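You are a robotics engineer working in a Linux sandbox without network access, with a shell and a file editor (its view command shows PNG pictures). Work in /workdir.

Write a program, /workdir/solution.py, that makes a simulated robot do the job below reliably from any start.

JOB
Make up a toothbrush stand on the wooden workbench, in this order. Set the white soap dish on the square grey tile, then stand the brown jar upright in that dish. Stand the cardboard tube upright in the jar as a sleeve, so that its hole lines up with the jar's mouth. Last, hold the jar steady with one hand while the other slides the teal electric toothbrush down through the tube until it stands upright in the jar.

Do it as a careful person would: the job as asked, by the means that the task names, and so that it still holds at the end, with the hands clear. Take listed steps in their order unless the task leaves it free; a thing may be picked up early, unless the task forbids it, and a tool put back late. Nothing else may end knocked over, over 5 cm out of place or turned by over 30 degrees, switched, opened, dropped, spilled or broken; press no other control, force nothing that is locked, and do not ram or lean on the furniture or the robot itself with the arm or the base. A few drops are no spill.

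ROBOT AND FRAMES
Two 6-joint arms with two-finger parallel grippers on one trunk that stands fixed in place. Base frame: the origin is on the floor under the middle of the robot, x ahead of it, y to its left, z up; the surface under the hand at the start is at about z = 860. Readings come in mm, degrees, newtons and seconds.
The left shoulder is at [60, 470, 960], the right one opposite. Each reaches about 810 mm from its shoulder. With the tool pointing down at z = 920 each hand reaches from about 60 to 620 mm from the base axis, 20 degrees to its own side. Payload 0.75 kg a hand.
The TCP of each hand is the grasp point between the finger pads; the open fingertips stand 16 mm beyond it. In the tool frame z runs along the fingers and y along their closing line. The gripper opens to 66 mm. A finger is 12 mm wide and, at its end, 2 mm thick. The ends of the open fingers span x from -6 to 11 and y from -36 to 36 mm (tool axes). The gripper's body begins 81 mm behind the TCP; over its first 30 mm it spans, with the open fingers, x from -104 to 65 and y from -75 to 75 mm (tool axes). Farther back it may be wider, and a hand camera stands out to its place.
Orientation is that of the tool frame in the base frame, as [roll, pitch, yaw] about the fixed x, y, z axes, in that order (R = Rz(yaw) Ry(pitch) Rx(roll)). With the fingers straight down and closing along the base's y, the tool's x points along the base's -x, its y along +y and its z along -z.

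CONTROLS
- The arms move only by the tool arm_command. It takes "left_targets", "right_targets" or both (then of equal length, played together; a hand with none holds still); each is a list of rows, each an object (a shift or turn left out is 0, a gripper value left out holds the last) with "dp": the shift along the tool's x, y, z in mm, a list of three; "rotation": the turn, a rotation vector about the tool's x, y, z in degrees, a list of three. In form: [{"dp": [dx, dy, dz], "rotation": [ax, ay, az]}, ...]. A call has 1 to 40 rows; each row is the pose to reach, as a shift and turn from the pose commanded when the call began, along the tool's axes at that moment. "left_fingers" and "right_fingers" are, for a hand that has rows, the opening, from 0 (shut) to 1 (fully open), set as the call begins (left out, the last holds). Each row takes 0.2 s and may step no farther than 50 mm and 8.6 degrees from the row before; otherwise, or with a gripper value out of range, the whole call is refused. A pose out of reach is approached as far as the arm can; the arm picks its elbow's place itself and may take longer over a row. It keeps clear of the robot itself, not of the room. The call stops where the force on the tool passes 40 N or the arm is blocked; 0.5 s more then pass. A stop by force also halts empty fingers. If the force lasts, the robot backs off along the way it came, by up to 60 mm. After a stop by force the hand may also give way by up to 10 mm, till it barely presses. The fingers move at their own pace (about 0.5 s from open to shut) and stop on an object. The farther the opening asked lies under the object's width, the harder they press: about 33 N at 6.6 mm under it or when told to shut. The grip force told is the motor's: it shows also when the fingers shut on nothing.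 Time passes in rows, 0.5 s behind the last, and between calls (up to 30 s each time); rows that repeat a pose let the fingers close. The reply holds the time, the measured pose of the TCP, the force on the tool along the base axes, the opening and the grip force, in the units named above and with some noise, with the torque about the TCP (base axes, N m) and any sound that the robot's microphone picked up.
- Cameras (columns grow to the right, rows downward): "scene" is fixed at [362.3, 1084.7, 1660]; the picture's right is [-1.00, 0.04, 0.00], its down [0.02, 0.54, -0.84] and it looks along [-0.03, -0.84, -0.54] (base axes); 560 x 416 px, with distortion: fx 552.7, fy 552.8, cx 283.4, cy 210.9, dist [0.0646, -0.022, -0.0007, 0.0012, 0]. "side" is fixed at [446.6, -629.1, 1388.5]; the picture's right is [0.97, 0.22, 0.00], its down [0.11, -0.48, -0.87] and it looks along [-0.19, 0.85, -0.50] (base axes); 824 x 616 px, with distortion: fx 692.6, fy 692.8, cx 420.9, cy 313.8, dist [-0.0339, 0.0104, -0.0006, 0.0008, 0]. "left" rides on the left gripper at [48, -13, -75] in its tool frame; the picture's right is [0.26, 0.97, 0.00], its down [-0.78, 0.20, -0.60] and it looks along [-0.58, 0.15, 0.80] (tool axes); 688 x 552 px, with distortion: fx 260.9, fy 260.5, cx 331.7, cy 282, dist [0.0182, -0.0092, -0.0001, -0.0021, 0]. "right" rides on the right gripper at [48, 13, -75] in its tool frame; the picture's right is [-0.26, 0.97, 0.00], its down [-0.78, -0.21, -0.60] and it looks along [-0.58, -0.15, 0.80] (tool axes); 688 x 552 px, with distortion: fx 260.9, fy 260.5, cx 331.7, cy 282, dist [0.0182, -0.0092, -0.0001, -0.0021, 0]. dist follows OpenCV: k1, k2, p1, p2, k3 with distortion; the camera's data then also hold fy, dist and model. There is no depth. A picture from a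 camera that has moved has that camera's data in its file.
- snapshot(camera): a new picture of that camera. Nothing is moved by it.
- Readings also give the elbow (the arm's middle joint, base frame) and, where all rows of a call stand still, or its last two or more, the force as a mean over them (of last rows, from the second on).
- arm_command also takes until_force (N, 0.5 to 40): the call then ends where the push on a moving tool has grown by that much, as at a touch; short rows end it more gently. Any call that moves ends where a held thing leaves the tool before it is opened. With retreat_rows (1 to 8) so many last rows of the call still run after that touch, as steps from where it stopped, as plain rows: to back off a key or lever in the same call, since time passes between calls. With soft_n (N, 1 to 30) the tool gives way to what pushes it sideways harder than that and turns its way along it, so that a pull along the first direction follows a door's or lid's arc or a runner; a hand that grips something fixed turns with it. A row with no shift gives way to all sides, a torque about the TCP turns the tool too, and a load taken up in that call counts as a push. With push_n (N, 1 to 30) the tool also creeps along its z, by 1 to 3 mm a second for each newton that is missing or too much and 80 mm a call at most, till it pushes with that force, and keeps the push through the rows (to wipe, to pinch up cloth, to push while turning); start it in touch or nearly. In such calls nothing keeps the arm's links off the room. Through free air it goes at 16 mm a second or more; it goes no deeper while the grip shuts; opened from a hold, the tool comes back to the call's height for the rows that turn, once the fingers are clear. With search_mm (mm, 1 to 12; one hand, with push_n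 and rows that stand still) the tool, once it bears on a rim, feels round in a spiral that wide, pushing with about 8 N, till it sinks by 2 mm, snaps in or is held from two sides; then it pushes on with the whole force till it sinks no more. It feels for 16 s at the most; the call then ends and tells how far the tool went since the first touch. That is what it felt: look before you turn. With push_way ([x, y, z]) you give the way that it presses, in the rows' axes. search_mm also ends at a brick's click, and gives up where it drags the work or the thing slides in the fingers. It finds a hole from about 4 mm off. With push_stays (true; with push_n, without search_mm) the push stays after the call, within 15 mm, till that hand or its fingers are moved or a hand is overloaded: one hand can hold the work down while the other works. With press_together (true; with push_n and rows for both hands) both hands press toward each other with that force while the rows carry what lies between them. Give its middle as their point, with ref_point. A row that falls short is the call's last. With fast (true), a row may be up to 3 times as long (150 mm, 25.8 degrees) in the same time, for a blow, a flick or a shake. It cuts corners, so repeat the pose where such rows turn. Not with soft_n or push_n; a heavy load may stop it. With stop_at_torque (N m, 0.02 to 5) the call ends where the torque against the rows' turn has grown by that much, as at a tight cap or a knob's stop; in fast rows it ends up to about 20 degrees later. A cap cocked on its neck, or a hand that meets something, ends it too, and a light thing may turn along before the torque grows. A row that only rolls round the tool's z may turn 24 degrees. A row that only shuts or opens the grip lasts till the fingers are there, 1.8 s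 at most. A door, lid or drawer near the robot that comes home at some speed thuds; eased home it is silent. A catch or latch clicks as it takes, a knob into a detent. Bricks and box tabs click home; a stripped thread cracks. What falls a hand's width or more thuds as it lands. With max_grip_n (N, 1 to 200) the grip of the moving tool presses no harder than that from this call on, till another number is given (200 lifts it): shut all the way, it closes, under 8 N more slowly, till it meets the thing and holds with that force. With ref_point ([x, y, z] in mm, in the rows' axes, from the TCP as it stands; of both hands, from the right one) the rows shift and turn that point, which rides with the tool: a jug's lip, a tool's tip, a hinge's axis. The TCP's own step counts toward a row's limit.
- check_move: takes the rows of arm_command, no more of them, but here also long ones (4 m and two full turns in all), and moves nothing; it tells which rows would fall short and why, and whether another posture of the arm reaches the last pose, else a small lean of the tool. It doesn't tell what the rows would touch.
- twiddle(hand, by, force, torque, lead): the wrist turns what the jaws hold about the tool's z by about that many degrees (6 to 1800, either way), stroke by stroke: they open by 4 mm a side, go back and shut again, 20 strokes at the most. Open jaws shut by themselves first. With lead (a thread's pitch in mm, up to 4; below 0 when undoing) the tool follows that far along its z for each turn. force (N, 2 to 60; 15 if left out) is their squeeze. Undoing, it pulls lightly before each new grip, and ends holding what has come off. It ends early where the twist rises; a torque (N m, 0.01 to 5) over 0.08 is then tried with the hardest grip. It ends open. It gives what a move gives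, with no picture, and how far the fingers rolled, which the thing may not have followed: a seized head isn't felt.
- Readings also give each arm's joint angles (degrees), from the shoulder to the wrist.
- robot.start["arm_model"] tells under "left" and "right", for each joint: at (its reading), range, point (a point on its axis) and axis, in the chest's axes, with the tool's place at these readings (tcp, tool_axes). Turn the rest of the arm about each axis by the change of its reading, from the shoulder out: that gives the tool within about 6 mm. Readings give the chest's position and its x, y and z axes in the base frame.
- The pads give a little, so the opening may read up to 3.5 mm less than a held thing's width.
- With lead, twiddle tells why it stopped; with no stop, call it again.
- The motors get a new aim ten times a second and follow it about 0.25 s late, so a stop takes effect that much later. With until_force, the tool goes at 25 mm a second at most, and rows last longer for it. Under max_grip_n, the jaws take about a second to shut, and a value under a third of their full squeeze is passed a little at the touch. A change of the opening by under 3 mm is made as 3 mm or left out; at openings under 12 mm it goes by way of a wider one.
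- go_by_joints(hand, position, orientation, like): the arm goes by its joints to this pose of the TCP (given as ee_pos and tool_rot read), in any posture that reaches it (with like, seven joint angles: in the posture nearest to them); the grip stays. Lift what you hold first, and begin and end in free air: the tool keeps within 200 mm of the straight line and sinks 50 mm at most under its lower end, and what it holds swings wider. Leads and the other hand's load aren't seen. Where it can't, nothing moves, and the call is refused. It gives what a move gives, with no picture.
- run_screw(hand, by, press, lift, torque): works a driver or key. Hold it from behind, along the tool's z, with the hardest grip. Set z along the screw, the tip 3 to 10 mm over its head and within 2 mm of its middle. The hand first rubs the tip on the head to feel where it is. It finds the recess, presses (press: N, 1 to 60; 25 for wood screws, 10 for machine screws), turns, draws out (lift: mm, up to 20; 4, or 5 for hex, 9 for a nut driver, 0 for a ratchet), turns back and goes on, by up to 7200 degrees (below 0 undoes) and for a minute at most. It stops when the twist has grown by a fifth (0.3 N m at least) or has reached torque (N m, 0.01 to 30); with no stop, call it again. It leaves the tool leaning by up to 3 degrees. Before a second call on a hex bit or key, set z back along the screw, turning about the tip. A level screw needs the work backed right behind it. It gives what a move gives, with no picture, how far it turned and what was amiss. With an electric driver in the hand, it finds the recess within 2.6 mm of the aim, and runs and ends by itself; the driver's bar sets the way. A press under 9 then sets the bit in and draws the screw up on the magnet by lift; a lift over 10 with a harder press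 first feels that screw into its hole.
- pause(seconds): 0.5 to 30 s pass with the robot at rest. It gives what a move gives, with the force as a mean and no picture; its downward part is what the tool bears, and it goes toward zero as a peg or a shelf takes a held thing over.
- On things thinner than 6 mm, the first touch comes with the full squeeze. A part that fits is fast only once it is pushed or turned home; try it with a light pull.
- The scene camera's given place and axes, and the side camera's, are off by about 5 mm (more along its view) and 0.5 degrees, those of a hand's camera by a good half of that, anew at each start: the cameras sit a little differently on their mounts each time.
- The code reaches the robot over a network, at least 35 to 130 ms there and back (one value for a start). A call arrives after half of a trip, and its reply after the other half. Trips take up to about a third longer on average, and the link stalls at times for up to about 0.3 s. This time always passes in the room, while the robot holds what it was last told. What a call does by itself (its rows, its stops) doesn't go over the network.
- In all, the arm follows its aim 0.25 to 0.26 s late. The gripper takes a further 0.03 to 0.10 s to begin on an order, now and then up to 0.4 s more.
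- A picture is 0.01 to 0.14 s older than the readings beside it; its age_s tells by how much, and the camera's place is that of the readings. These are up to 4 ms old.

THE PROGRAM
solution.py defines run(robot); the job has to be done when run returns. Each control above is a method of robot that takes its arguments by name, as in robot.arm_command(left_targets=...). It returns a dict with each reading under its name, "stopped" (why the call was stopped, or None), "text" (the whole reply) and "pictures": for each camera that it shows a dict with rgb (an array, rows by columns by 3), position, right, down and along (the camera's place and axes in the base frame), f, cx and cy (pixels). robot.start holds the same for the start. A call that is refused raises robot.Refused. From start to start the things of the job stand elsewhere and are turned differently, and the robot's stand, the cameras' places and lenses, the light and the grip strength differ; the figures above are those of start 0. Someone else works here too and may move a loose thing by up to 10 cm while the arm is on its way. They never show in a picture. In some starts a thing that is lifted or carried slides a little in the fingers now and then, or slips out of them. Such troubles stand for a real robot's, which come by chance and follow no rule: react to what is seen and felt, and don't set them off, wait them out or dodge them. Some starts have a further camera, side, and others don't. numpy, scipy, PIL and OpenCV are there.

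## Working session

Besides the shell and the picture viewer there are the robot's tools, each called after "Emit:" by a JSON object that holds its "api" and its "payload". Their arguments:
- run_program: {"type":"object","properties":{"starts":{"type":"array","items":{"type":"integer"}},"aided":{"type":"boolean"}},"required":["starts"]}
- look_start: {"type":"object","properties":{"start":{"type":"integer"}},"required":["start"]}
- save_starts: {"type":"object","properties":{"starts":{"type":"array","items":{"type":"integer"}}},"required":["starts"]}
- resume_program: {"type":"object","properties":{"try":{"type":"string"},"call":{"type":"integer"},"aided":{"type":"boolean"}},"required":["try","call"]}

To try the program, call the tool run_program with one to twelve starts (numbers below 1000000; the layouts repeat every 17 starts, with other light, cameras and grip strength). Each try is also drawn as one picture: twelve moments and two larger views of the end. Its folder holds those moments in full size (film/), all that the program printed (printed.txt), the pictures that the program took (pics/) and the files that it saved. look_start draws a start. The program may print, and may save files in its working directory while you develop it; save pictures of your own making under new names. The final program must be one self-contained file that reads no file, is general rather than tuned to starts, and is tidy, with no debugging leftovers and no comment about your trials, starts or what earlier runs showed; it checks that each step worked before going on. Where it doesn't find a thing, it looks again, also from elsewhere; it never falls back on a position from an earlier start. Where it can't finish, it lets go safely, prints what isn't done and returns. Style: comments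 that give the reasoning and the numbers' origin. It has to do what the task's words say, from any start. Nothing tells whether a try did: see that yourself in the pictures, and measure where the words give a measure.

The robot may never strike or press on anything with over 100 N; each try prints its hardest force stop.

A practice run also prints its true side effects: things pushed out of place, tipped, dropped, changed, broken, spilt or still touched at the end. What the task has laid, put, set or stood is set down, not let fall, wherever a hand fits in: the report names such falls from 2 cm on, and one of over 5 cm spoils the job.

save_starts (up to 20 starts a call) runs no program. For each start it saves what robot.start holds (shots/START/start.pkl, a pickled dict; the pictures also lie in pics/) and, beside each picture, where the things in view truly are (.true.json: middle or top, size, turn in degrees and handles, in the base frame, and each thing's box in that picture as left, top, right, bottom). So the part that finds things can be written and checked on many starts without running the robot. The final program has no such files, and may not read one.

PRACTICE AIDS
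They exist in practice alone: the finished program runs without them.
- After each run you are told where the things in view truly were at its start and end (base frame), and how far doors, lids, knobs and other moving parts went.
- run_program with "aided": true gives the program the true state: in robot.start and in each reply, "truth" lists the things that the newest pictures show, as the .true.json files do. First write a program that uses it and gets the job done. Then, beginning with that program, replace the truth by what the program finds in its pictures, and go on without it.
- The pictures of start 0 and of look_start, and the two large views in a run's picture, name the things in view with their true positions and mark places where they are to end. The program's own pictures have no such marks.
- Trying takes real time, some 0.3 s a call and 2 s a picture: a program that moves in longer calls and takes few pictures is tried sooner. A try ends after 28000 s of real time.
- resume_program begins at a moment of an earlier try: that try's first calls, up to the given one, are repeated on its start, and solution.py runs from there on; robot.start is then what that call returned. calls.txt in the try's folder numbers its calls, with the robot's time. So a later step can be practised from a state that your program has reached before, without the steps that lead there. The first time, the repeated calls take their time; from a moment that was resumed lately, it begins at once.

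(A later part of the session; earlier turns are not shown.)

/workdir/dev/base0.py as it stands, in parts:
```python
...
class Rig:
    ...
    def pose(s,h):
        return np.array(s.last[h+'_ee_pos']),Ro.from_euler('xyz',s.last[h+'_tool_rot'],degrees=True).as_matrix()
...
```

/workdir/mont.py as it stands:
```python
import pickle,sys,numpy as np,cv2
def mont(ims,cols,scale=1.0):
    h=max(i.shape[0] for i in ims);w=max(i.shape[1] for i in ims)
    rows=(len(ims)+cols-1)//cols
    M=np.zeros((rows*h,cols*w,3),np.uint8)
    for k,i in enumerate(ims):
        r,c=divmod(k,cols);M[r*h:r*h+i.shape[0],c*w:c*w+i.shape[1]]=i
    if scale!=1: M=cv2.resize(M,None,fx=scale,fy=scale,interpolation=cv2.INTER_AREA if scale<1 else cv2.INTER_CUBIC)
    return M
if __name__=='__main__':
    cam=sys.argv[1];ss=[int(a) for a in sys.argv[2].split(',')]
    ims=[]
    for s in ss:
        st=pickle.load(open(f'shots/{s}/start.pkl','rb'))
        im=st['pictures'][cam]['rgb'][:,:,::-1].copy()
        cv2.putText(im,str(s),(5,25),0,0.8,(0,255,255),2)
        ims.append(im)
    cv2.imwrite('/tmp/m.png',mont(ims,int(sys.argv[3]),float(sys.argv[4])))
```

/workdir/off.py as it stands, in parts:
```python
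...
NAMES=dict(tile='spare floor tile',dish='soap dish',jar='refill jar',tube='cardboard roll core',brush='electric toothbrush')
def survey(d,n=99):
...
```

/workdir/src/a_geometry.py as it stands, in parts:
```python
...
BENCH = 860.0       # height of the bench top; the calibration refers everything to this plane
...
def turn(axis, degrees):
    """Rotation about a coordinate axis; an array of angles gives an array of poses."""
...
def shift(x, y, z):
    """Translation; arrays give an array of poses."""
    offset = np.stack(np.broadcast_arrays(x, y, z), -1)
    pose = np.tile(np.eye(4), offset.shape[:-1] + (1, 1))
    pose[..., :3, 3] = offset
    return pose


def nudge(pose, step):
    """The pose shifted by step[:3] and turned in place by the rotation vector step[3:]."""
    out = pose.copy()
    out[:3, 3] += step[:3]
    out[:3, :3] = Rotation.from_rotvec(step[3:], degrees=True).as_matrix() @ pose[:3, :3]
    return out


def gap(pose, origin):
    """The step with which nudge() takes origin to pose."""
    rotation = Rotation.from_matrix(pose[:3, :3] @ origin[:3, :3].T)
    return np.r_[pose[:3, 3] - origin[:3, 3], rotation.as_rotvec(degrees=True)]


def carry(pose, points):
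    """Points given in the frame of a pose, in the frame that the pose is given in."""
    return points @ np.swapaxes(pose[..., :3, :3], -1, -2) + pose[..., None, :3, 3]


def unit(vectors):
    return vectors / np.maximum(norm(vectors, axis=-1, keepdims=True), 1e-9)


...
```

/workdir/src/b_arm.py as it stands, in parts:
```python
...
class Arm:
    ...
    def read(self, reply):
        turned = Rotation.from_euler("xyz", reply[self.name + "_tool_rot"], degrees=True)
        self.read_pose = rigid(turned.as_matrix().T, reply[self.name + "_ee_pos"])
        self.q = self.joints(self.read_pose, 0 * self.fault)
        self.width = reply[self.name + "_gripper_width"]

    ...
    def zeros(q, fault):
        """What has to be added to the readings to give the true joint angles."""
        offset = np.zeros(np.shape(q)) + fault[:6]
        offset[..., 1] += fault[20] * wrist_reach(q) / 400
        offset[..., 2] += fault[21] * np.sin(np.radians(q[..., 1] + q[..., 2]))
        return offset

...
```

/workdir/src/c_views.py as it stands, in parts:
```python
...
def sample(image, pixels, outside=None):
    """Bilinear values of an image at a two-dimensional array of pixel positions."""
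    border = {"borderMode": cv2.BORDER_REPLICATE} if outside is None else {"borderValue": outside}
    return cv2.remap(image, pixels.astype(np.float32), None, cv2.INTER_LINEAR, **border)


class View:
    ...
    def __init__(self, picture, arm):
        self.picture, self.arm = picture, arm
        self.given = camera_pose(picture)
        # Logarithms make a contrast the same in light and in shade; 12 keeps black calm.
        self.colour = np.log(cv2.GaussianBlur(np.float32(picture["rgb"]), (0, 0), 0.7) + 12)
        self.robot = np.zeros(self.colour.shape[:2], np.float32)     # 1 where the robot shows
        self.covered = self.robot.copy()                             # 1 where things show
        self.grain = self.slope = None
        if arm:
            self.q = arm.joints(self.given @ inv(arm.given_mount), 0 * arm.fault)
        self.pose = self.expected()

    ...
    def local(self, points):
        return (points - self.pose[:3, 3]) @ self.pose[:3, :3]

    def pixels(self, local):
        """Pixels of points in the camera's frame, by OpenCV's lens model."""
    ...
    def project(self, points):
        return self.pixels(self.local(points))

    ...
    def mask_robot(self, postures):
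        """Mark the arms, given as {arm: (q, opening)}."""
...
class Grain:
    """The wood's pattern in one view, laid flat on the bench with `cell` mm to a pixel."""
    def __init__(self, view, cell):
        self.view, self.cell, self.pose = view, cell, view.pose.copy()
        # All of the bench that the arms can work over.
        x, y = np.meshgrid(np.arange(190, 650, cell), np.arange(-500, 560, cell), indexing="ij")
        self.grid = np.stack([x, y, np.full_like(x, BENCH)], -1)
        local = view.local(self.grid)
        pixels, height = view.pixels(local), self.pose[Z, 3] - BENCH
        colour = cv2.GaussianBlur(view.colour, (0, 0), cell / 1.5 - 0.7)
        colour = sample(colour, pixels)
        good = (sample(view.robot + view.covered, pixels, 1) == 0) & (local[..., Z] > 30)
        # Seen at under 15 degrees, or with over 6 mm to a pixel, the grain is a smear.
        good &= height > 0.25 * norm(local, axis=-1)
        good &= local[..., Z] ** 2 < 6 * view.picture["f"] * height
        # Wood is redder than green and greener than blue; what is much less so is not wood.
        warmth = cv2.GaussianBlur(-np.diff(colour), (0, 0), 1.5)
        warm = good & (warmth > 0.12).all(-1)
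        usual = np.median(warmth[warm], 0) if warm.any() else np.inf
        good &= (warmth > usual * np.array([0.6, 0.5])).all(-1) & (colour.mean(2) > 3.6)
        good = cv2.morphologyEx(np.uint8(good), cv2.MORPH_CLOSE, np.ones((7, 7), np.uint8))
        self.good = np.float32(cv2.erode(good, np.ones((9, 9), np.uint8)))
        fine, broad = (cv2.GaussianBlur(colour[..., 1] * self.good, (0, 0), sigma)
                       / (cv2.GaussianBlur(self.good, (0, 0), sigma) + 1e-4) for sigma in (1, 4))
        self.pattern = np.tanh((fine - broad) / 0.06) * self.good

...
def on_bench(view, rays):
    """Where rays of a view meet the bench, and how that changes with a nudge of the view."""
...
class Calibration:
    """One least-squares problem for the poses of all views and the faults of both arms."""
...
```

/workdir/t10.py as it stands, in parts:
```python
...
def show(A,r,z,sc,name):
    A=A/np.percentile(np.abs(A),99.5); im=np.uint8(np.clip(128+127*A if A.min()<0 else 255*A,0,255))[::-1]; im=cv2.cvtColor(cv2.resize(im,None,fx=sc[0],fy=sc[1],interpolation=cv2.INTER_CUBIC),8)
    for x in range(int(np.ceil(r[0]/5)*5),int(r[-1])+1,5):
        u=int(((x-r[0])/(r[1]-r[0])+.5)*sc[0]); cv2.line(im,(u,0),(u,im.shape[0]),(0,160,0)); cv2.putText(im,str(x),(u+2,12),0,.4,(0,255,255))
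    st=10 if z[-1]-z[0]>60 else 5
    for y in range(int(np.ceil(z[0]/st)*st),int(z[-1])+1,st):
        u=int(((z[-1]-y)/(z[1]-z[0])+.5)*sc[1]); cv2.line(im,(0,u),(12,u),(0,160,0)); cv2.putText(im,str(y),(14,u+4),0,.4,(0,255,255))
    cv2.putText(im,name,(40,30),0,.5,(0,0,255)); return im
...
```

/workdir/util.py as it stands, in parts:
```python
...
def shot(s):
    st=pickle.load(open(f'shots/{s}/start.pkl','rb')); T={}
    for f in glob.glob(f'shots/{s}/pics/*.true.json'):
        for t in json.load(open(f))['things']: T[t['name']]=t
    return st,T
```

Emit:
{"api": "run_program", "payload": {"starts": [20,22,26,29], "aided": true}}

```text
start 20: the program ran to its end; ended at 55 s after 28 calls; force stops 0; side effects: none; picture: runs/006_start20/film.png
truly, at the start (base frame, mm): soap dish middle [320.0, -92.0, 871.0], turned -88.0 degrees; spare floor tile middle [316.0, 115.0, 864.0], turned -61.0 degrees; refill jar middle [434.0, -81.0, 897.0], turned 151.0 degrees; cardboard roll core middle [375.0, 270.0, 880.0], turned 90.0 degrees; electric toothbrush middle [486.0, 255.0, 971.0], turned -114.0 degrees; soap end middle [571.0, 150.0, 865.0], turned -114.0 degrees; soap blank middle [537.0, -75.0, 869.0], turned -126.0 degrees; soap end middle [580.0, 90.0, 865.0], turned -64.0 degrees; scaled tap aerator middle [580.0, 300.0, 867.0], turned -90.0 degrees; soap blank middle [562.0, -185.0, 869.0], turned -103.0 degrees; soap blank middle [547.0, -270.0, 869.0], turned -62.0 degrees; soap end middle [582.0, 30.0, 865.0], turned -69.0 degrees; tap aerator middle [589.0, 340.0, 867.0], turned -90.0 degrees; tap aerator middle [579.0, 380.0, 867.0], turned -90.0 degrees; travel soap case lid middle [525.0, -380.0, 891.0], turned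 to -0.0 degrees (shut 0.0, open 100.0); travel soap case middle [527.0, -380.0, 874.0], turned -90.0 degrees
truly, at the end (base frame, mm): soap dish middle [320.0, -92.0, 871.0], turned -88.0 degrees; spare floor tile middle [316.0, 115.0, 864.0], turned -61.0 degrees; refill jar middle [434.0, -81.0, 897.0], turned 151.0 degrees; cardboard roll core middle [375.0, 270.0, 880.0], turned 90.0 degrees; electric toothbrush middle [486.0, 255.0, 971.0], turned -114.0 degrees; jaw of peg one middle [294.0, -535.0, 865.0], turned to -0.0 degrees (shut 0.0, open 16.0); spring clothes peg middle [301.0, -541.0, 865.0], turned -103.0 degrees; jaw of peg four middle [334.0, -536.0, 865.0], turned to -0.0 degrees (shut 0.0, open 16.0); spring clothes peg middle [341.0, -541.0, 865.0], turned -99.0 degrees; jaw of peg two middle [294.0, -636.0, 865.0], turned to -0.0 degrees (shut 0.0, open 16.0); spring clothes peg middle [301.0, -641.0, 865.0], turned -98.0 degrees; jaw of peg five middle [334.0, -636.0, 865.0], turned to -0.0 degrees (shut 0.0, open 16.0); spring clothes peg middle [341.0, -641.0, 865.0], turned -98.0 degrees; travel soap case lid middle [525.0, -380.0, 891.0], turned to -0.0 degrees (shut 0.0, open 100.0); travel soap case middle [527.0, -380.0, 874.0], turned -90.0 degrees; scaled shower rose middle [557.0, 480.0, 871.0], turned -90.0 degrees
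truly, parts that move: travel soap case lid turns from 0 (shut) to 100 (open) degrees: -0 at the start, -0 to -0 on the way, -0 at the end; jaw of peg one turns from 0 (shut) to 16 (open) degrees: -0 at the start, -0 to -0 on the way, -0 at the end; jaw of peg four turns from 0 (shut) to 16 (open) degrees: -0 at the start, -0 to -0 on the way, -0 at the end; jaw of peg two turns from 0 (shut) to 16 (open) degrees: -0 at the start, -0 to -0 on the way, -0 at the end; jaw of peg five turns from 0 (shut) to 16 (open) degrees: -0 at the start, -0 to -0 on the way, -0 at the end; soap press lever turns from 0 (shut) to 62 (open) degrees: -0 at the start, -0 to -0 on the way, -0 at the end; soap press die slides from 0 (shut) to 28 (open) mm: 0 at the start, 0 to 0 on the way, 0 at the end; soap press tray slides from 0 (shut) to 85 (open) mm: 0 at the start, 0 to 0 on the way, 0 at the end

start 22: the program ran to its end; ended at 55 s after 28 calls; force stops 0; side effects: none; picture: runs/006_start22/film.png
truly, at the start (base frame, mm): soap dish middle [303.0, -107.0, 871.0], turned -33.0 degrees; spare floor tile middle [402.0, 142.0, 864.0], turned 169.0 degrees; refill jar middle [443.0, -53.0, 897.0], turned 17.0 degrees; cardboard roll core middle [375.0, 270.0, 880.0], turned 90.0 degrees; electric toothbrush middle [470.0, 290.0, 971.0], turned -40.0 degrees; soap blank middle [537.0, -75.0, 869.0], turned -126.0 degrees; soap end middle [571.0, 150.0, 865.0], turned -114.0 degrees; soap end middle [580.0, 90.0, 865.0], turned -64.0 degrees; scaled tap aerator middle [580.0, 300.0, 867.0], turned -90.0 degrees; soap blank middle [562.0, -185.0, 869.0], turned -103.0 degrees; soap end middle [582.0, 30.0, 865.0], turned -69.0 degrees; tap aerator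 middle [589.0, 340.0, 867.0], turned -90.0 degrees; soap blank middle [547.0, -270.0, 869.0], turned -62.0 degrees; tap aerator middle [579.0, 380.0, 867.0], turned -90.0 degrees
truly, at the end (base frame, mm): soap dish middle [303.0, -107.0, 871.0], turned -33.0 degrees; spare floor tile middle [402.0, 142.0, 864.0], turned 169.0 degrees; refill jar middle [443.0, -53.0, 897.0], turned 17.0 degrees; cardboard roll core middle [375.0, 270.0, 880.0], turned 90.0 degrees; electric toothbrush middle [470.0, 290.0, 971.0], turned -40.0 degrees; jaw of peg one middle [294.0, -535.0, 865.0], turned to -0.0 degrees (shut 0.0, open 16.0); spring clothes peg middle [301.0, -541.0, 865.0], turned -103.0 degrees; jaw of peg four middle [334.0, -536.0, 865.0], turned to -0.0 degrees (shut 0.0, open 16.0); spring clothes peg middle [341.0, -541.0, 865.0], turned -99.0 degrees; jaw of peg two middle [294.0, -636.0, 865.0], turned to -0.0 degrees (shut 0.0, open 16.0); spring clothes peg middle [301.0, -641.0, 865.0], turned -98.0 degrees; jaw of peg five middle [334.0, -636.0, 865.0], turned to -0.0 degrees (shut 0.0, open 16.0); spring clothes peg middle [341.0, -641.0, 865.0], turned -98.0 degrees; travel soap case lid middle [525.0, -380.0, 891.0], turned to -0.0 degrees (shut 0.0, open 100.0); travel soap case middle [527.0, -380.0, 874.0], turned -90.0 degrees; scaled shower rose middle [557.0, 480.0, 871.0], turned -90.0 degrees
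truly, parts that move: jaw of peg one turns from 0 (shut) to 16 (open) degrees: -0 at the start, -0 to -0 on the way, -0 at the end; jaw of peg four turns from 0 (shut) to 16 (open) degrees: -0 at the start, -0 to -0 on the way, -0 at the end; jaw of peg two turns from 0 (shut) to 16 (open) degrees: -0 at the start, -0 to -0 on the way, -0 at the end; jaw of peg five turns from 0 (shut) to 16 (open) degrees: -0 at the start, -0 to -0 on the way, -0 at the end; travel soap case lid turns from 0 (shut) to 100 (open) degrees: -0 at the start, -0 to -0 on the way, -0 at the end; soap press lever turns from 0 (shut) to 62 (open) degrees: -0 at the start, -0 to -0 on the way, -0 at the end; soap press die slides from 0 (shut) to 28 (open) mm: 0 at the start, 0 to 0 on the way, 0 at the end; soap press tray slides from 0 (shut) to 85 (open) mm: 0 at the start, 0 to 0 on the way, 0 at the end

start 26: the program ran to its end; ended at 55 s after 28 calls; force stops 0; side effects: none; picture: runs/006_start26/film.png
truly, at the start (base frame, mm): soap dish middle [344.0, -160.0, 871.0], turned 78.0 degrees; spare floor tile middle [316.0, 109.0, 864.0], turned 50.0 degrees; refill jar middle [482.0, -159.0, 897.0], turned 91.0 degrees; cardboard roll core middle [375.0, 270.0, 880.0], turned 90.0 degrees; electric toothbrush middle [452.0, 288.0, 971.0], turned 106.0 degrees; soap blank middle [537.0, -75.0, 869.0], turned -126.0 degrees; soap end middle [571.0, 150.0, 865.0], turned -114.0 degrees; soap end middle [580.0, 90.0, 865.0], turned -64.0 degrees; soap end middle [582.0, 30.0, 865.0], turned -69.0 degrees; soap blank middle [562.0, -185.0, 869.0], turned -103.0 degrees; soap blank middle [547.0, -270.0, 869.0], turned -62.0 degrees; travel soap case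 lid middle [525.0, -380.0, 891.0], turned to -0.0 degrees (shut 0.0, open 100.0)
truly, at the end (base frame, mm): soap dish middle [344.0, -160.0, 871.0], turned 78.0 degrees; spare floor tile middle [316.0, 109.0, 864.0], turned 50.0 degrees; refill jar middle [482.0, -159.0, 897.0], turned 91.0 degrees; cardboard roll core middle [375.0, 270.0, 880.0], turned 90.0 degrees; electric toothbrush middle [452.0, 288.0, 971.0], turned 106.0 degrees; jaw of peg one middle [294.0, -535.0, 865.0], turned to -0.0 degrees (shut 0.0, open 16.0); spring clothes peg middle [301.0, -541.0, 865.0], turned -103.0 degrees; jaw of peg four middle [334.0, -536.0, 865.0], turned to -0.0 degrees (shut 0.0, open 16.0); spring clothes peg middle [341.0, -541.0, 865.0], turned -99.0 degrees; jaw of peg two middle [294.0, -636.0, 865.0], turned to -0.0 degrees (shut 0.0, open 16.0); spring clothes peg middle [301.0, -641.0, 865.0], turned -98.0 degrees; jaw of peg five middle [334.0, -636.0, 865.0], turned to -0.0 degrees (shut 0.0, open 16.0); spring clothes peg middle [341.0, -641.0, 865.0], turned -98.0 degrees; travel soap case lid middle [525.0, -380.0, 891.0], turned to -0.0 degrees (shut 0.0, open 100.0); travel soap case middle [527.0, -380.0, 874.0], turned -90.0 degrees; scaled shower rose middle [557.0, 480.0, 871.0], turned -90.0 degrees
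truly, parts that move: travel soap case lid turns from 0 (shut) to 100 (open) degrees: -0 at the start, -0 to -0 on the way, -0 at the end; jaw of peg one turns from 0 (shut) to 16 (open) degrees: -0 at the start, -0 to -0 on the way, -0 at the end; jaw of peg four turns from 0 (shut) to 16 (open) degrees: -0 at the start, -0 to -0 on the way, -0 at the end; jaw of peg two turns from 0 (shut) to 16 (open) degrees: -0 at the start, -0 to -0 on the way, -0 at the end; jaw of peg five turns from 0 (shut) to 16 (open) degrees: -0 at the start, -0 to -0 on the way, -0 at the end; soap press lever turns from 0 (shut) to 62 (open) degrees: -0 at the start, -0 to -0 on the way, -0 at the end; soap press die slides from 0 (shut) to 28 (open) mm: 0 at the start, 0 to 0 on the way, 0 at the end; soap press tray slides from 0 (shut) to 85 (open) mm: 0 at the start, 0 to 0 on the way, 0 at the end

start 29: the program ran to its end; ended at 57 s after 28 calls; force stops 0; side effects: none; picture: runs/006_start29/film.png
truly, at the start (base frame, mm): soap dish middle [357.0, -177.0, 871.0], turned -22.0 degrees; spare floor tile middle [486.0, 56.0, 864.0], turned 81.0 degrees; refill jar middle [499.0, -230.0, 897.0], turned -38.0 degrees; cardboard roll core middle [425.0, 220.0, 880.0], turned 90.0 degrees; electric toothbrush middle [466.0, 359.0, 971.0], turned 108.0 degrees; soap blank middle [587.0, -125.0, 869.0], turned -126.0 degrees; soap blank middle [612.0, -235.0, 869.0], turned -103.0 degrees; soap blank middle [597.0, -320.0, 869.0], turned -62.0 degrees; soap end middle [621.0, 100.0, 865.0], turned -114.0 degrees; soap end middle [630.0, 40.0, 865.0], turned -64.0 degrees; travel soap case lid middle [575.0, -430.0, 891.0], turned to -0.0 degrees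 (shut 0.0, open 100.0); soap end middle [632.0, -20.0, 865.0], turned -69.0 degrees; travel soap case middle [577.0, -430.0, 874.0], turned -90.0 degrees
truly, at the end (base frame, mm): soap dish middle [357.0, -177.0, 871.0], turned -22.0 degrees; spare floor tile middle [486.0, 56.0, 864.0], turned 81.0 degrees; refill jar middle [499.0, -230.0, 897.0], turned -38.0 degrees; cardboard roll core middle [425.0, 220.0, 880.0], turned 90.0 degrees; electric toothbrush middle [466.0, 359.0, 971.0], turned 108.0 degrees; jaw of peg one middle [344.0, -585.0, 865.0], turned to -0.0 degrees (shut 0.0, open 16.0); spring clothes peg middle [351.0, -591.0, 865.0], turned -103.0 degrees; jaw of peg four middle [384.0, -586.0, 865.0], turned to -0.0 degrees (shut 0.0, open 16.0); spring clothes peg middle [391.0, -591.0, 865.0], turned -99.0 degrees; jaw of peg two middle [344.0, -686.0, 865.0], turned to -0.0 degrees (shut 0.0, open 16.0); spring clothes peg middle [351.0, -691.0, 865.0], turned -98.0 degrees; jaw of peg five middle [384.0, -686.0, 865.0], turned to -0.0 degrees (shut 0.0, open 16.0); candle cup middle [347.0, 730.0, 886.0], turned -90.0 degrees; spring clothes peg middle [391.0, -691.0, 865.0], turned -98.0 degrees; travel soap case lid middle [575.0, -430.0, 891.0], turned to -0.0 degrees (shut 0.0, open 100.0); travel soap case middle [577.0, -430.0, 874.0], turned -90.0 degrees
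truly, parts that move: travel soap case lid turns from 0 (shut) to 100 (open) degrees: -0 at the start, -0 to -0 on the way, -0 at the end; jaw of peg one turns from 0 (shut) to 16 (open) degrees: -0 at the start, -0 to -0 on the way, -0 at the end; jaw of peg four turns from 0 (shut) to 16 (open) degrees: -0 at the start, -0 to -0 on the way, -0 at the end; jaw of peg two turns from 0 (shut) to 16 (open) degrees: -0 at the start, -0 to -0 on the way, -0 at the end; jaw of peg five turns from 0 (shut) to 16 (open) degrees: -0 at the start, -0 to -0 on the way, -0 at the end; ultrasonic bath timer turns from 0 (shut) to 240 (open) degrees: 0 at the start, 0 to 0 on the way, 0 at the end; soap press lever turns from 0 (shut) to 62 (open) degrees: -0 at the start, -0 to -0 on the way, -0 at the end; soap press die slides from 0 (shut) to 28 (open) mm: 0 at the start, 0 to 0 on the way, 0 at the end
```

```bash
cd /workdir; cat > t13.py <<'E'
from off import *
import util
os.makedirs('cache',exist_ok=True)
for d in sorted(glob.glob('runs/00[56]*')):
    s=int(d.split('start')[1]); arms,V,T=survey(d); C=Calibration(arms,V)
    e=np.concatenate([norm(on_bench(a,ra)[0]-on_bench(b,rb)[0],axis=1) for a,ra,b,rb,w in C.links])
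    print(s,len(e),np.median(e).round(2),[T[k]['centre'][:2] for k in('dish','jar')],[util.shot(s%17)[1][NAMES[k]]['centre'][:2] for k in('dish','jar')])
    pickle.dump(([v.pose for v in V],[a.fault for a in arms]),open(f'cache/{s}.pkl','wb'))
E
python t13.py; cat >> off.py <<'E'
def cached(s):
    arms,V,T=survey(glob.glob(f'/workdir/runs/00[56]_start{s}')[0]); P,F=pickle.load(open(f'/workdir/cache/{s}.pkl','rb'))
    for a,f in zip(arms,F): a.fault=f
    for v,p in zip(V,P): v.pose[:]=p; v.robot[:]=0; v.mask_robot(v.post)
    return arms,V,T
E
cat > t14.py <<'E'
from off import *
ims=[]
for s in(20,26,29):
  arms,V,T=cached(s)
  for z in(868,882,935):
    x,y=np.meshgrid(np.arange(200,640,1.5),np.arange(-300,460,1.5),indexing='ij'); G=np.stack([x,y,0*x+z],-1)
    S=0;W=0
    for v in V:
        l=v.local(G); uv=v.pixels(l); ok=(sample(v.robot,uv,1)==0)&(l[...,2]>30); c=sample(v.colour,uv); c=c-np.median(c[ok],0)
        w=ok*((v.pose[2,3]-z)/norm(l,axis=-1))**2; S=S+c*w[...,None]; W=W+w
    ims.append(np.uint8((128+140*S/(W[...,None]+1e-6)).clip(0,255))[::-1,::-1,::-1])
cv2.imwrite('/tmp/m.png',mont(ims,3,1))
E
python t14.py
```

```text
0 7044 0.38 [[337.0, -115.0], [370.0, 4.0]] [[337.0, -115.0], [370.0, 4.0]]
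2 8047 0.41 [[270.0, -57.0], [434.0, -23.0]] [[270.0, -57.0], [434.0, -23.0]]
20 6273 0.37 [[320.0, -92.0], [434.0, -81.0]] [[320.0, -92.0], [434.0, -81.0]]
22 5528 0.35 [[303.0, -107.0], [443.0, -53.0]] [[303.0, -107.0], [443.0, -53.0]]
26 7580 0.36 [[344.0, -160.0], [482.0, -159.0]] [[344.0, -160.0], [482.0, -159.0]]
29 5842 0.36 [[357.0, -177.0], [499.0, -230.0]] [[357.0, -177.0], [499.0, -230.0]]
```

View /tmp/m.png

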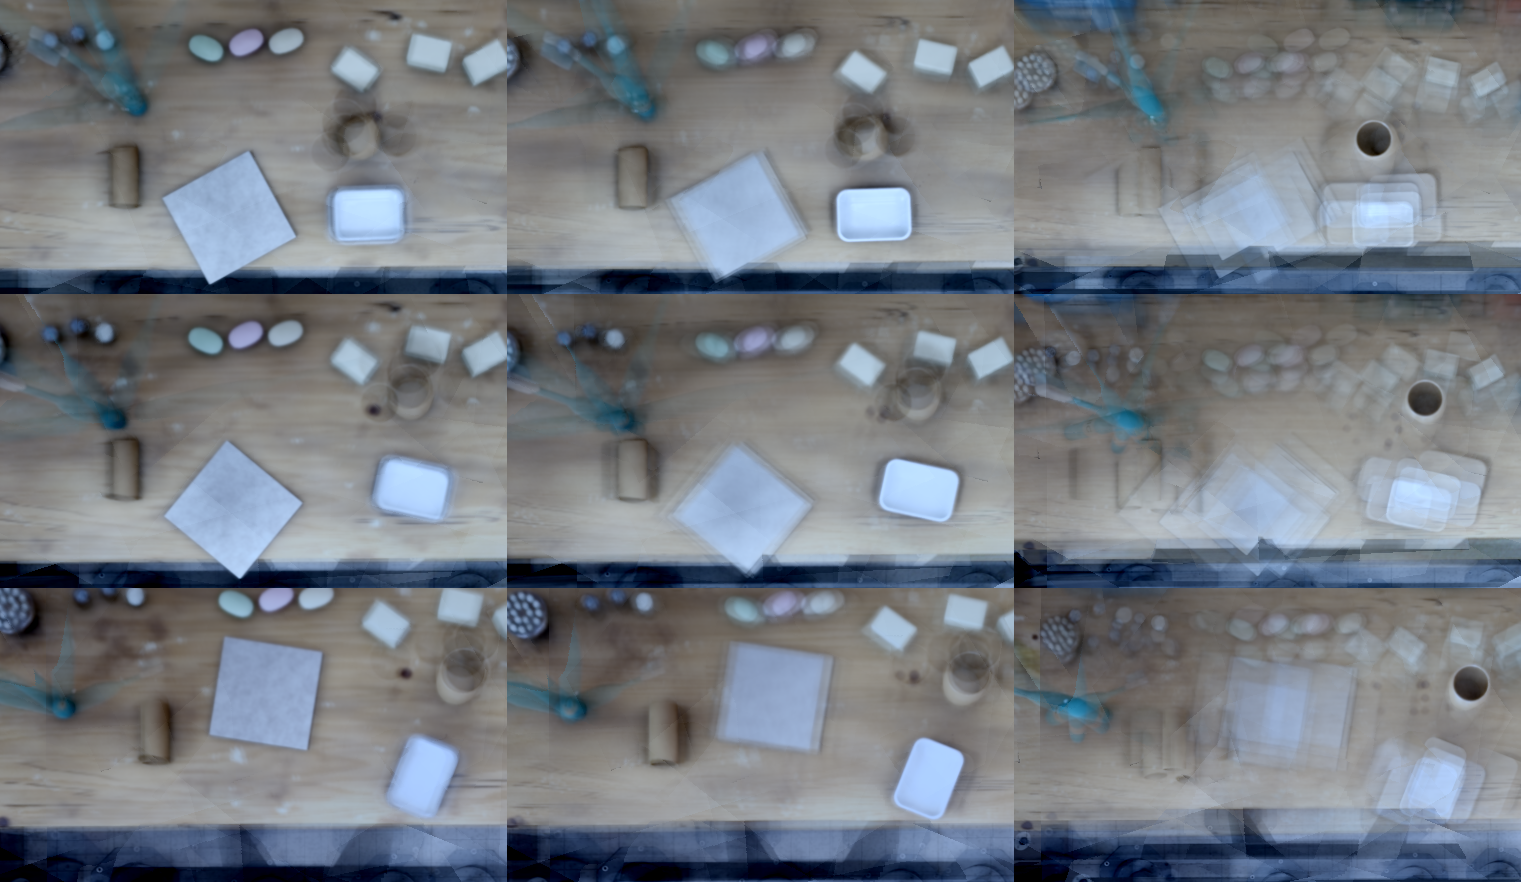

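```bash
cd /workdir; cat > src/d_things.py <<'E'

# ----------------------------------------------------------------------------------- things

# Weights on the logarithms of red, green and blue that tell a surface from the wood around it.
GREY, WHITE, DARK, TEAL = (-.6, 0, 1), (0, 0, .8), (-.33, -.33, -.33), (-1, .8, .2)
ANY = (0, 0, 0)     # jar and tube have the wood's colour: any change marks their outline
# How far a fit may move a pose (one sigma; shift along and turn about the base's axes).
RESTING = np.array([30, 30, 0.1, 0.03, 0.03, 20])
LEANING = np.array([10, 10, 2, 6, 6, 10])


class Thing:
    """An upright shape whose every level section is a rectangle `core` (half sides; zero for
    a round thing) grown by the radius that `profile` gives for that height.

    rims: (height, radius, side, front, contrast) of edges that show.  An edge is seen from
        above its plane (side 1), below it (-1) or both (0); with `front`, only on the wall
        that faces the camera.  `contrast` weighs the colour inside it against that outside.
    stances: (tipped, height, half sides, contrast) of the patch that the thing makes in a view
        from above, for each way in which it can rest on the bench.
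    """

    def __init__(self, name, core, profile, rims, stances, flank=None):
        self.name, self.core, self.rims, self.stances = name, np.array(core, float), rims, stances
        self.levels, self.radii = np.transpose(profile).astype(float)
        self.height, self.flank = self.levels[-1], flank
        self.pose = None        # of the middle of its foot, z along its axis

    def radius(self, z):
        return np.interp(z, self.levels, self.radii)

    def ring(self, z, radius):
        """Points round a level section, and the outward direction at each."""
        angles = np.radians(np.arange(5, 360, 10))
        out = np.c_[np.cos(angles), np.sin(angles), 0 * angles]
        corners = np.sign(out) * (*self.core, 0)
        if self.core.any():
            sides = np.array([(1, 0, 0), (0, 1, 0), (-1, 0, 0), (0, -1, 0)])
            along = np.linspace(-0.9, 0.9, 12)[:, None]
            bends = slice(1, 9 if radius else 0, 3)
            corners, out = map(np.vstack, zip(*[part for k, side in enumerate(sides) for part in (
                ((side + along * sides[(k + 1) % 4]) * (*self.core, 0), np.tile(side, (12, 1))),
                (corners[9 * k:][bends], out[9 * k:][bends]))]))
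        return corners + radius * out + (0, 0, z), out

    def hull(self, pose, margin=0.0):
        """Points all over the wall."""
        levels = np.linspace(-margin, self.height + margin, 2 + int(self.height / 25))
        return carry(pose, np.vstack([self.ring(z, self.radius(z) + margin)[0][::2] for z in levels]))

    def wall_distance(self, local):
        """Level distance of points in the thing's frame from its wall; negative inside."""
        beyond = np.abs(local[..., :2]) - self.core
        return (norm(np.maximum(beyond, 0), axis=-1) + np.minimum(beyond.max(-1), 0)
                - self.radius(local[..., Z]))

    def distance(self, points):
        """Distance of points from the thing, taken as solid."""
        local = carry(inv(self.pose), points)
        along = np.maximum(local[..., Z] - self.height, -local[..., Z])
        return np.hypot(np.maximum(self.wall_distance(local), 0), np.maximum(along, 0))

    def hides(self, points, eye):
        """Whether the line of sight to each point passes through this thing's wall."""
        steps = np.arange(3, 260, 4.0)[:, None]
        local = carry(inv(self.pose), points[:, None] + steps * unit(eye - points)[:, None])
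        level = (local[..., Z] > -2) & (local[..., Z] < self.height + 2)
        distance = np.where(level, self.wall_distance(local), np.nan)
        return (distance[:, 1:] * distance[:, :-1] < 0).any(1) | (np.abs(distance) < 2).any(1)

    def outline(self, eye):
        """Strips of edge that show from an eye in the thing's frame: points, the direction of
        the edge and the outward direction at each, and the contrast."""
        for z, radius, side, front, contrast in self.rims:
            points, out = self.ring(z, radius)
            flare = (self.radius(z + 3) - self.radius(z - 3)) / 6
            seen = (unit(eye - points) * (out - (0, 0, flare))).sum(1) > (0.1 if front else -9)
            if side * unit(eye - (0, 0, z))[Z] > 0.1 or not side:
                yield points[seen], np.cross((0, 0, 1), out[seen]), out[seen], contrast
        if self.flank is not None:
            # Where the line of sight grazes a round wall: cos = (r + r' dz) / distance.
            z = np.arange(5, min(self.height - 3, 190), 4.0)
            radius, flare = self.radius(z), (self.radius(z + 2) - self.radius(z - 2)) / 4
            cosine = (radius + flare * (eye[Z] - z)) / max(norm(eye[:2]), 1e-6)
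            z, radius, flare, cosine = (v[np.abs(cosine) < 0.95] for v in (z, radius, flare, cosine))
            for side in (-1, 1):
                angle = np.arctan2(eye[Y], eye[X]) + side * np.arccos(cosine)
                out = np.c_[np.cos(angle), np.sin(angle), -flare]
                points = np.c_[radius[:, None] * out[:, :2], z]
                yield points, np.cross(out, eye - points), out, self.flank

    def edges(self, view, pose, reach, others):
        """Look for the outline in a view, up to `reach` mm to either side.  For each point in
        sight: its place, the direction across the edge, the offset at which the edge lies,
        the edge's strength, and the size of a pixel there."""
        eye = view.pose[:3, 3]
        strips = [s for s in self.outline(carry(inv(pose), eye[None])[0]) if len(s[0])]
        if not strips:
            return np.zeros((0, 9))
        points, along, out = (np.vstack([s[k] for s in strips]) for k in range(3))
        contrast = np.vstack([np.tile(s[3], (len(s[0]), 1)) for s in strips])
        across = unit(np.cross(along, carry(inv(pose), eye[None]) - points))
        across = across * np.sign((across * out).sum(1, keepdims=True)) @ pose[:3, :3].T
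        points = carry(pose, points)
        depth = view.local(points)[:, Z]
        pixel = np.maximum(depth, 1) / view.picture["f"]
        offsets = np.maximum(reach, 2.5 * pixel)[:, None] * np.linspace(-1, 1, 41)
        half = np.maximum(pixel, reach / 16)[:, None]
        inner, outer = (view.project(points[:, None] + (offsets + side * half)[..., None]
                                     * across[:, None]) for side in (-1, 1))
        change = sample(view.colour, inner) - sample(view.colour, outer)
        # An outline runs on from point to point, which grain and noise don't.
        joined = (norm(np.diff(points, axis=0), axis=1) < 14)[:, None, None]
        mixed = change.copy()
        mixed[1:] += joined * (change[:-1] - change[1:]) / 3
        mixed[:-1] += joined * (change[1:] - change[:-1]) / 3
        strength = np.where(contrast.any(1)[:, None], (mixed * contrast[:, None]).sum(-1),
                            norm(mixed, axis=-1) / np.sqrt(3))
        peaks = strength[:, 1:-1] * (strength[:, 1:-1] >= np.maximum(strength[:, 2:], strength[:, :-2]))
        best = 1 + (np.sqrt(peaks.clip(0)) * (1 - 0.4 * np.linspace(-1, 1, 39) ** 2)).argmax(1)
        rows = np.arange(len(points))
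        robot = sample(view.robot, inner, 1) + sample(view.robot, outer, 1)
        seen = (depth > 35) & (robot[rows, best] + robot[:, 20] == 0)
        for other in others:
            if seen.any():
                seen[seen] = ~other.hides(points[seen], eye)
        return np.c_[points, across, offsets[rows, best], peaks[rows, best - 1], pixel][seen]

    def fit(self, views, pose, sigma, others, reaches=(7, 4, 2.5, 1.5)):
        """Lay the outline on the views, starting from a pose.  Returns the pose and the share
        of the outline in sight that lies on an edge."""
        start, middle = pose, shift(0, 0, 0)
        for reach in reaches:
            found = np.vstack([self.edges(view, pose, reach, others) for view in views])
            across, offset, strength, pixel = found[:, 3:6], *found[:, 6:].T
            slope = np.c_[across, np.radians(np.cross(found[:, :3] - pose[:3, 3], across))]
            noise = np.hypot(0.6 * pixel, 0.4)      # 0.4 mm for the view's own place
            step = np.zeros(6)
            for scale in np.geomspace(1.5 * reach, max(1.2, reach / 3), 4):
                miss = offset - slope @ step
                weight = (0.3 * np.clip(strength / 0.08, 0, 1) ** 2
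                          / (1 + (miss / noise / scale) ** 2) ** 2 / noise ** 2)
                step += np.linalg.solve(
                    slope.T * weight @ slope + np.diag(sigma ** -2.0),
                    slope.T @ (weight * miss) - (gap(pose, start) + step) / sigma ** 2)
            pose = nudge(pose, step)
        return pose, self.support(views, pose, others)

    def support(self, views, pose, others):
        """Share of the outline in sight that lies on a clear edge; a scrap of it counts less."""
        offset, strength, pixel = np.vstack([self.edges(view, pose, 4, others)
                                             for view in views])[:, 6:].T
        hits = np.clip(strength / 0.08, 0, 1) * (np.abs(offset) < np.hypot(0.8 * pixel, 0.8))
        return hits.sum() / (len(hits) + 8)

    def proposals(self, views, stance, count=5):
        """Poses at which the views, merged at the thing's height, show a patch of its size."""
        tipped, height, (long, short), contrast = stance
        cell = 3.0
        x, y = np.meshgrid(np.arange(130, 720, cell), np.arange(-480, 640, cell), indexing="ij")
        grid = np.stack([x, y, np.full_like(x, BENCH + height)], -1)
        total, weights = 0, 1e-6
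        for view in views:
            local = view.local(grid)
            pixels = view.pixels(local)
            good = (sample(view.robot, pixels, 1) == 0) & (local[..., Z] > 30)
            if good.any():
                value = sample(view.colour @ np.float32(contrast), pixels)
                weight = good * ((view.pose[Z, 3] - BENCH - height) / norm(local, axis=-1)) ** 2
                total, weights = total + weight * (value - np.median(value[good])), weights + weight
        merged = np.float32(total / weights + 0 * x)
        span = np.arange(-int(1.5 * long / cell) - 4, int(1.5 * long / cell) + 5) * cell
        headings = np.arange(0, 90 if long == short else 180, 7.5)
        scores = []
        for heading in np.radians(headings):
            u = span[:, None] * np.cos(heading) + span * np.sin(heading)
            v = span * np.cos(heading) - span[:, None] * np.sin(heading)
            sides = []
            for a, b, size, width in ((u, v, long, short), (v, u, short, long)):
                for depth in (size - a, size + a):      # a strip just inside against one outside
                    inner, outer = ((np.abs(b) < 0.8 * width) & (np.abs(depth - middle) < 6)
                                    for middle in (7, -8))
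                    sides.append(cv2.filter2D(merged, -1, inner / inner.sum() - outer / outer.sum()))
            scores.append(np.min(sides, 0) + 0.3 * np.mean(sides, 0))
        best, heading = np.max(scores, 0), headings[np.argmax(scores, 0)]
        for _ in range(count):
            at = np.unravel_index(best.argmax(), best.shape)
            best[np.hypot(x - x[at], y - y[at]) < 25] = -np.inf
            pose = shift(x[at], y[at], BENCH) @ turn(Z, heading[at])
            if not tipped:
                yield pose
                continue
            for way in (0, 180):
                yield pose @ turn(Z, way) @ shift(-long, 0, self.radii.max()) @ turn(Y, 90)


def job_things():
    """The five things, as measured in calibrated pictures."""
    return (
        Thing("tile", (74, 74), [(0, 0), (8, 0)], [(8, 0, 1, False, GREY)],
              [(False, 8, (74, 74), GREY)]),
        Thing("dish", (38.6, 22.6), [(0, 12), (21.5, 16.4)],
              [(21.5, 16.4, 1, False, WHITE), (1, 12, 1, True, WHITE)],
              [(False, 21, (55, 39), WHITE)]),
        Thing("jar", (0, 0), [(0, 29.5), (30, 31.5), (58, 32.3), (75, 28)],
              [(75, 25.5, 1, False, DARK), (0, 29.5, 1, True, ANY)],
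              [(False, 75, (25, 25), DARK)], ANY),
        Thing("tube", (0, 0), [(0, 20.6), (90, 20.6)],
              [(90, 19.4, 1, False, DARK), (0, 19.4, -1, False, DARK),
               (90, 20.6, -1, True, ANY), (0, 20.6, 1, True, ANY)],
              [(True, 12, (46, 22), DARK)], ANY),
        Thing("brush", (0, 0), [(0, 14), (100, 14), (110, 12.5), (125, 10), (140, 7), (155, 4),
                                (195, 3), (197, 8), (222, 8)],
              [(0, 14, 1, True, TEAL)],
              [(False, 55, (14, 14), TEAL)], TEAL))

E
cat > t15.py <<'E'
from off import *
out={}
for s in(0,2,20,22,26,29):
  arms,V,T=cached(s); things=job_things(); known=[]
  for th in things:
    t=time.time(); res=[]
    for p in th.proposals(V,th.stances[0]): res.append(th.fit(V,p,RESTING,[]))
    k=int(np.argmax([r[1] for r in res])); th.pose=res[k][0]; c=carry(th.pose,np.array([[0,0,th.height/2]]))[0]
    print(s,th.name,np.array([r[1] for r in res]),(c-T[th.name]['centre'])[:2].round(1),round(time.time()-t,1))
  out[s]=[th.pose for th in things]
pickle.dump(out,open('cache/poses.pkl','wb'))
E
python t15.py
```

```text
0 tile [0.97 0.23 0.14 0.21 0.29] [ 0.6 -0.6] 0.5
0 dish [0.6  0.22 0.28 0.15 0.26] [ 0.2 -1.1] 0.8
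0 jar [0.87 0.35 0.37 0.18 0.22] [ 0.3 -0.8] 0.6
0 tube [0.21 0.21 0.19 0.21 0.21 0.17 0.27 0.27 0.26 0.27] [  14.  -329.6] 1.2
0 brush [0.74 0.07 0.08 0.17 0.15] [ 0.5 -0.4] 0.6
2 tile [0.96 0.14 0.23 0.29 0.32] [-5.4 -0. ] 0.5
2 dish [0.59 0.2  0.15 0.18 0.43] [-5.   0.7] 0.8
2 jar [0.87 0.4  0.25 0.26 0.23] [-5.5  0.1] 0.6
2 tube [0.22 0.2  0.25 0.24 0.22 0.24 0.21 0.23 0.21 0.22] [-158.1 -646.8] 1.2
2 brush [0.68 0.22 0.18 0.22 0.15] [-5.6 -0.4] 0.6
20 tile [0.96 0.29 0.36 0.24 0.3 ] [-2.1  0.8] 0.4
20 dish [0.72 0.44 0.19 0.22 0.26] [-2.   1.1] 0.8
20 jar [0.88 0.41 0.21 0.38 0.25] [-2.3  1.1] 0.5
20 tube [0.23 0.23 0.37 0.36 0.22 0.2  0.22 0.22 0.17 0.18] [346.5 371.5] 1.1
20 brush [0.78 0.1  0.09 0.19 0.14] [-2.5  0.9] 0.6
22 tile [0.98 0.2  0.22 0.25 0.31] [ 1.  -0.6] 0.4
22 dish [0.72 0.16 0.19 0.24 0.14] [ 1.6 -0.2] 0.8
22 jar [0.85 0.47 0.22 0.2  0.08] [ 1.2 -0.2] 0.5
22 tube [0.4  0.37 0.19 0.19 0.16 0.24 0.24 0.23 0.19 0.19] [-248.7 -696.2] 1.1
22 brush [0.68 0.09 0.05 0.17 0.17] [ 0.6 -0.3] 0.6
26 tile [0.96 0.29 0.22 0.14 0.2 ] [0.9 0.7] 0.4
26 dish [0.63 0.2  0.23 0.27 0.26] [1.8 2. ] 0.7
26 jar [0.88 0.44 0.27 0.34 0.21] [1.  2.1] 0.5
26 tube [0.21 0.2  0.24 0.23 0.21 0.22 0.21 0.21 0.23 0.24] [-161.5  -59.4] 1.1
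26 brush [0.69 0.16 0.11 0.09 0.06] [-0.5  1. ] 0.5
29 tile [0.91 0.23 0.19 0.3  0.23] [-3.7  5. ] 0.4
29 dish [0.67 0.33 0.25 0.29 0.17] [-2.4  4. ] 0.7
29 jar [0.88 0.33 0.26 0.34 0.31] [-2.2  4.6] 0.5
29 tube [0.24 0.24 0.22 0.21 0.22 0.24 0.24 0.2  0.25 0.27] [-213.9    4.9] 1.1
29 brush [0.8  0.13 0.18 0.17 0.12] [-5.4  6.3] 0.6
```

```bash
cd /workdir; python - <<'E'
s=open('src/d_things.py').read()
a=s.index("        total, weights = 0, 1e-6"); b=s.index("        span = np.arange")
s=s[:a]+'''        total, weights = np.zeros(grid.shape), np.full(x.shape + (1,), 1e-6)
        for view in views:
            local = view.local(grid)
            pixels = view.pixels(local)
            good = (sample(view.robot, pixels, 1) == 0) & (local[..., Z] > 30)
            if good.any():
                colour = sample(view.colour, pixels)
                steep = good * ((view.pose[Z, 3] - BENCH - height) / norm(local, axis=-1)) ** 2
                total += steep[..., None] * (colour - view.wood)
                weights += steep[..., None]
        merged = total / weights
        # The things stand among bare wood, not among the machines or beyond the bench's edge.
        wood = (norm(np.diff(merged), axis=-1) < 0.17) & (weights[..., 0] > 0.1)
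        wood = cv2.GaussianBlur(np.float32(wood), (0, 0), (30 + long / 2) / cell)
        merged = np.float32(merged @ contrast)
'''+s[b:]
s=s.replace("scores.append(np.min(sides, 0) + 0.3 * np.mean(sides, 0))","scores.append((np.min(sides, 0) + np.mean(np.minimum(sides, 0.25), 0)) * wood ** 2)")
open('src/d_things.py','w').write(s)
s=open('src/c_views.py').read()
s=s.replace('''        self.robot = np.zeros(self.colour''','''        self.wood = np.zeros(3)                                      # the bench's usual colour
        self.robot = np.zeros(self.colour''')
s=s.replace('''        usual = np.median(warmth[warm], 0) if warm.any() else np.inf
        good &= (warmth > usual * np.array([0.6, 0.5])).all(-1) & (colour.mean(2) > 3.6)
''','''        if warm.any():
            view.wood = np.median(colour[warm], 0)
        good &= (warmth > -np.diff(view.wood) * (0.6, 0.5)).all(-1) & (colour.mean(2) > 3.6)
''')
open('src/c_views.py','w').write(s)
s=open('off.py').read()
s=s.replace("v.mask_robot(v.post)\n    return arms,V,T\n","v.mask_robot(v.post); v.grain=Grain(v,3.)\n    return arms,V,T\n")
open('off.py','w').write(s)
E
python t15.py | grep -v -e tile; cat > t16.py <<'E'
# shape residuals
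from off import *
P=pickle.load(open('cache/poses.pkl','rb')); D={}
for s in P:
  arms,V,T=cached(s); things=job_things()
  for th,p in zip(things,P[s]): th.pose=p
  for th in things:
    rims,fl=th.rims,th.flank
    for k in list(range(len(rims)))+['f']*(fl is not None):
        th.rims,th.flank=([rims[k]],None) if k!='f' else ([],fl)
        for v in V:
            e=th.edges(v,th.pose,3.5,[o for o in things if o is not th]); e=e[e[:,7]>.05]
            if not len(e): continue
            l=carry(inv(th.pose),e[:,:3]); m=e[:,3:6]@th.pose[:3,:3]; rad=l[:,:2]-np.clip(l[:,:2],-th.core+1e-3,th.core-1e-3) if th.core.any() else l[:,:2]
            D.setdefault((th.name,k),[]).append(np.c_[(unit(rad)*m[:,:2]).sum(1),m[:,2],e[:,6],l[:,2],e[:,8]])
for k,d in D.items():
    d=np.vstack(d)
    if k[1]=='f': print(k,[(int(z),float(np.median(d[abs(d[:,3]-z)<5,2]).round(1))) for z in np.unique(d[:,3].round())[::2]]); continue
    w=np.ones(len(d))
    for i in range(10):
        x=np.linalg.solve(d[:,:2].T*w@d[:,:2]+np.eye(2)*.01,d[:,:2].T@(w*d[:,2])); r=d[:,2]-d[:,:2]@x; w=1/(1+(r/.7)**2)**2
    print(k,len(d),'dr,dz',x,'mad',np.median(abs(r)).round(2))
E
python t16.py
```

```text
0 dish [0.6  0.32 0.23 0.17 0.27] [ 0.2 -1.1] 0.8
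0 jar [0.87 0.23 0.3  0.26 0.28] [ 0.3 -0.8] 0.6
0 tube [0.27 0.27 0.23 0.25 0.21 0.18 0.31 0.32 0.2  0.23] [  3.5 -40.2] 1.2
0 brush [0.75 0.07 0.07 0.08 0.08] [ 0.5 -0.4] 0.6
2 dish [0.2  0.29 0.59 0.19 0.17] [-5.   0.7] 0.8
2 jar [0.87 0.32 0.24 0.31 0.37] [-5.5  0.1] 0.6
2 tube [0.33 0.31 0.23 0.22 0.34 0.32 0.25 0.24 0.34 0.34] [ 344.3 -190.4] 1.2
2 brush [0.67 0.08 0.13 0.23 0.19] [-5.6 -0.4] 0.6
20 dish [0.72 0.19 0.31 0.27 0.31] [-2.   1.1] 0.7
20 jar [0.88 0.43 0.28 0.23 0.23] [-2.3  1.1] 0.5
20 tube [0.37 0.36 0.26 0.27 0.22 0.21 0.35 0.35 0.35 0.3 ] [346.5 371.5] 1.1
20 brush [0.77 0.08 0.18 0.09 0.13] [-2.5  0.9] 0.6
22 dish [0.72 0.21 0.31 0.19 0.23] [ 1.6 -0.2] 0.8
22 jar [0.85 0.19 0.28 0.2  0.31] [ 1.2 -0.2] 0.5
22 tube [0.23 0.24 0.31 0.3  0.25 0.28 0.34 0.34 0.25 0.23] [ 343.1 -140.9] 1.1
22 brush [0.68 0.08 0.15 0.07 0.08] [ 0.6 -0.3] 0.6
26 dish [0.63 0.26 0.2  0.22 0.27] [1.8 2. ] 0.8
26 jar [0.88 0.27 0.23 0.22 0.29] [1.  2.1] 0.5
26 tube [0.35 0.35 0.2  0.24 0.32 0.31 0.26 0.26 0.39 0.38] [ 342.5 -144.7] 1.1
26 brush [0.69 0.06 0.09 0.06 0.06] [-0.5  1. ] 0.6
29 dish [0.29 0.36 0.67 0.24 0.27] [-2.4  4. ] 0.8
29 jar [0.88 0.3  0.31 0.34 0.39] [-2.2  4.5] 0.5
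29 tube [0.32 0.31 0.27 0.27 0.34 0.36 0.23 0.24 0.2  0.2 ] [ 99.8 415.1] 1.1
29 brush [0.8  0.17 0.11 0.13 0.09] [-5.4  6.3] 0.6
('tile', 0) 1914 dr,dz [ 0.52 -0.38] mad 0.42
('dish', 0) 3106 dr,dz [ 0.66 -0.92] mad 0.32
('dish', 1) 574 dr,dz [-1.81  2.35] mad 0.39
('jar', 0) 2161 dr,dz [-0.07 -0.03] mad 0.25
('jar', 1) 808 dr,dz [ 0.24 -0.22] mad 0.28
('jar', 'f') [(5, 0.4), (13, 0.2), (21, 0.2), (29, 0.0), (37, 0.0), (45, 0.2), (53, 0.4), (61, 0.6), (69, 0.4)]
('tube', 0) 182 dr,dz [-0.12 -0.04] mad 0.8
('tube', 2) 238 dr,dz [-0.08 -0.54] mad 1.65
('tube', 3) 121 dr,dz [0.94 1.43] mad 1.5
('tube', 'f') [(5, -0.3), (13, -0.7), (21, -0.2), (29, 0.0), (37, 0.3), (45, 0.0), (53, 0.2), (61, 0.5), (69, 0.0), (77, -0.2), (85, 0.3)]
('brush', 0) 770 dr,dz [-0.37  2.45] mad 0.55
('brush', 'f') [(5, -0.2), (13, 0.2), (21, 0.7), (29, -1.0), (37, -1.3), (45, -0.5), (53, -0.5), (61, -0.7), (69, -0.7), (77, -0.9), (85, -0.9), (93, -1.0), (101, -0.7), (109, -0.2), (117, 0.0), (125, 0.2), (133, 0.2), (141, -0.3), (149, -0.7), (157, -0.5), (165, -0.3), (173, -0.3), (181, -0.3), (189, -0.2)]
('tube', 1) 262 dr,dz [-0.23 -0.13] mad 1.64
```

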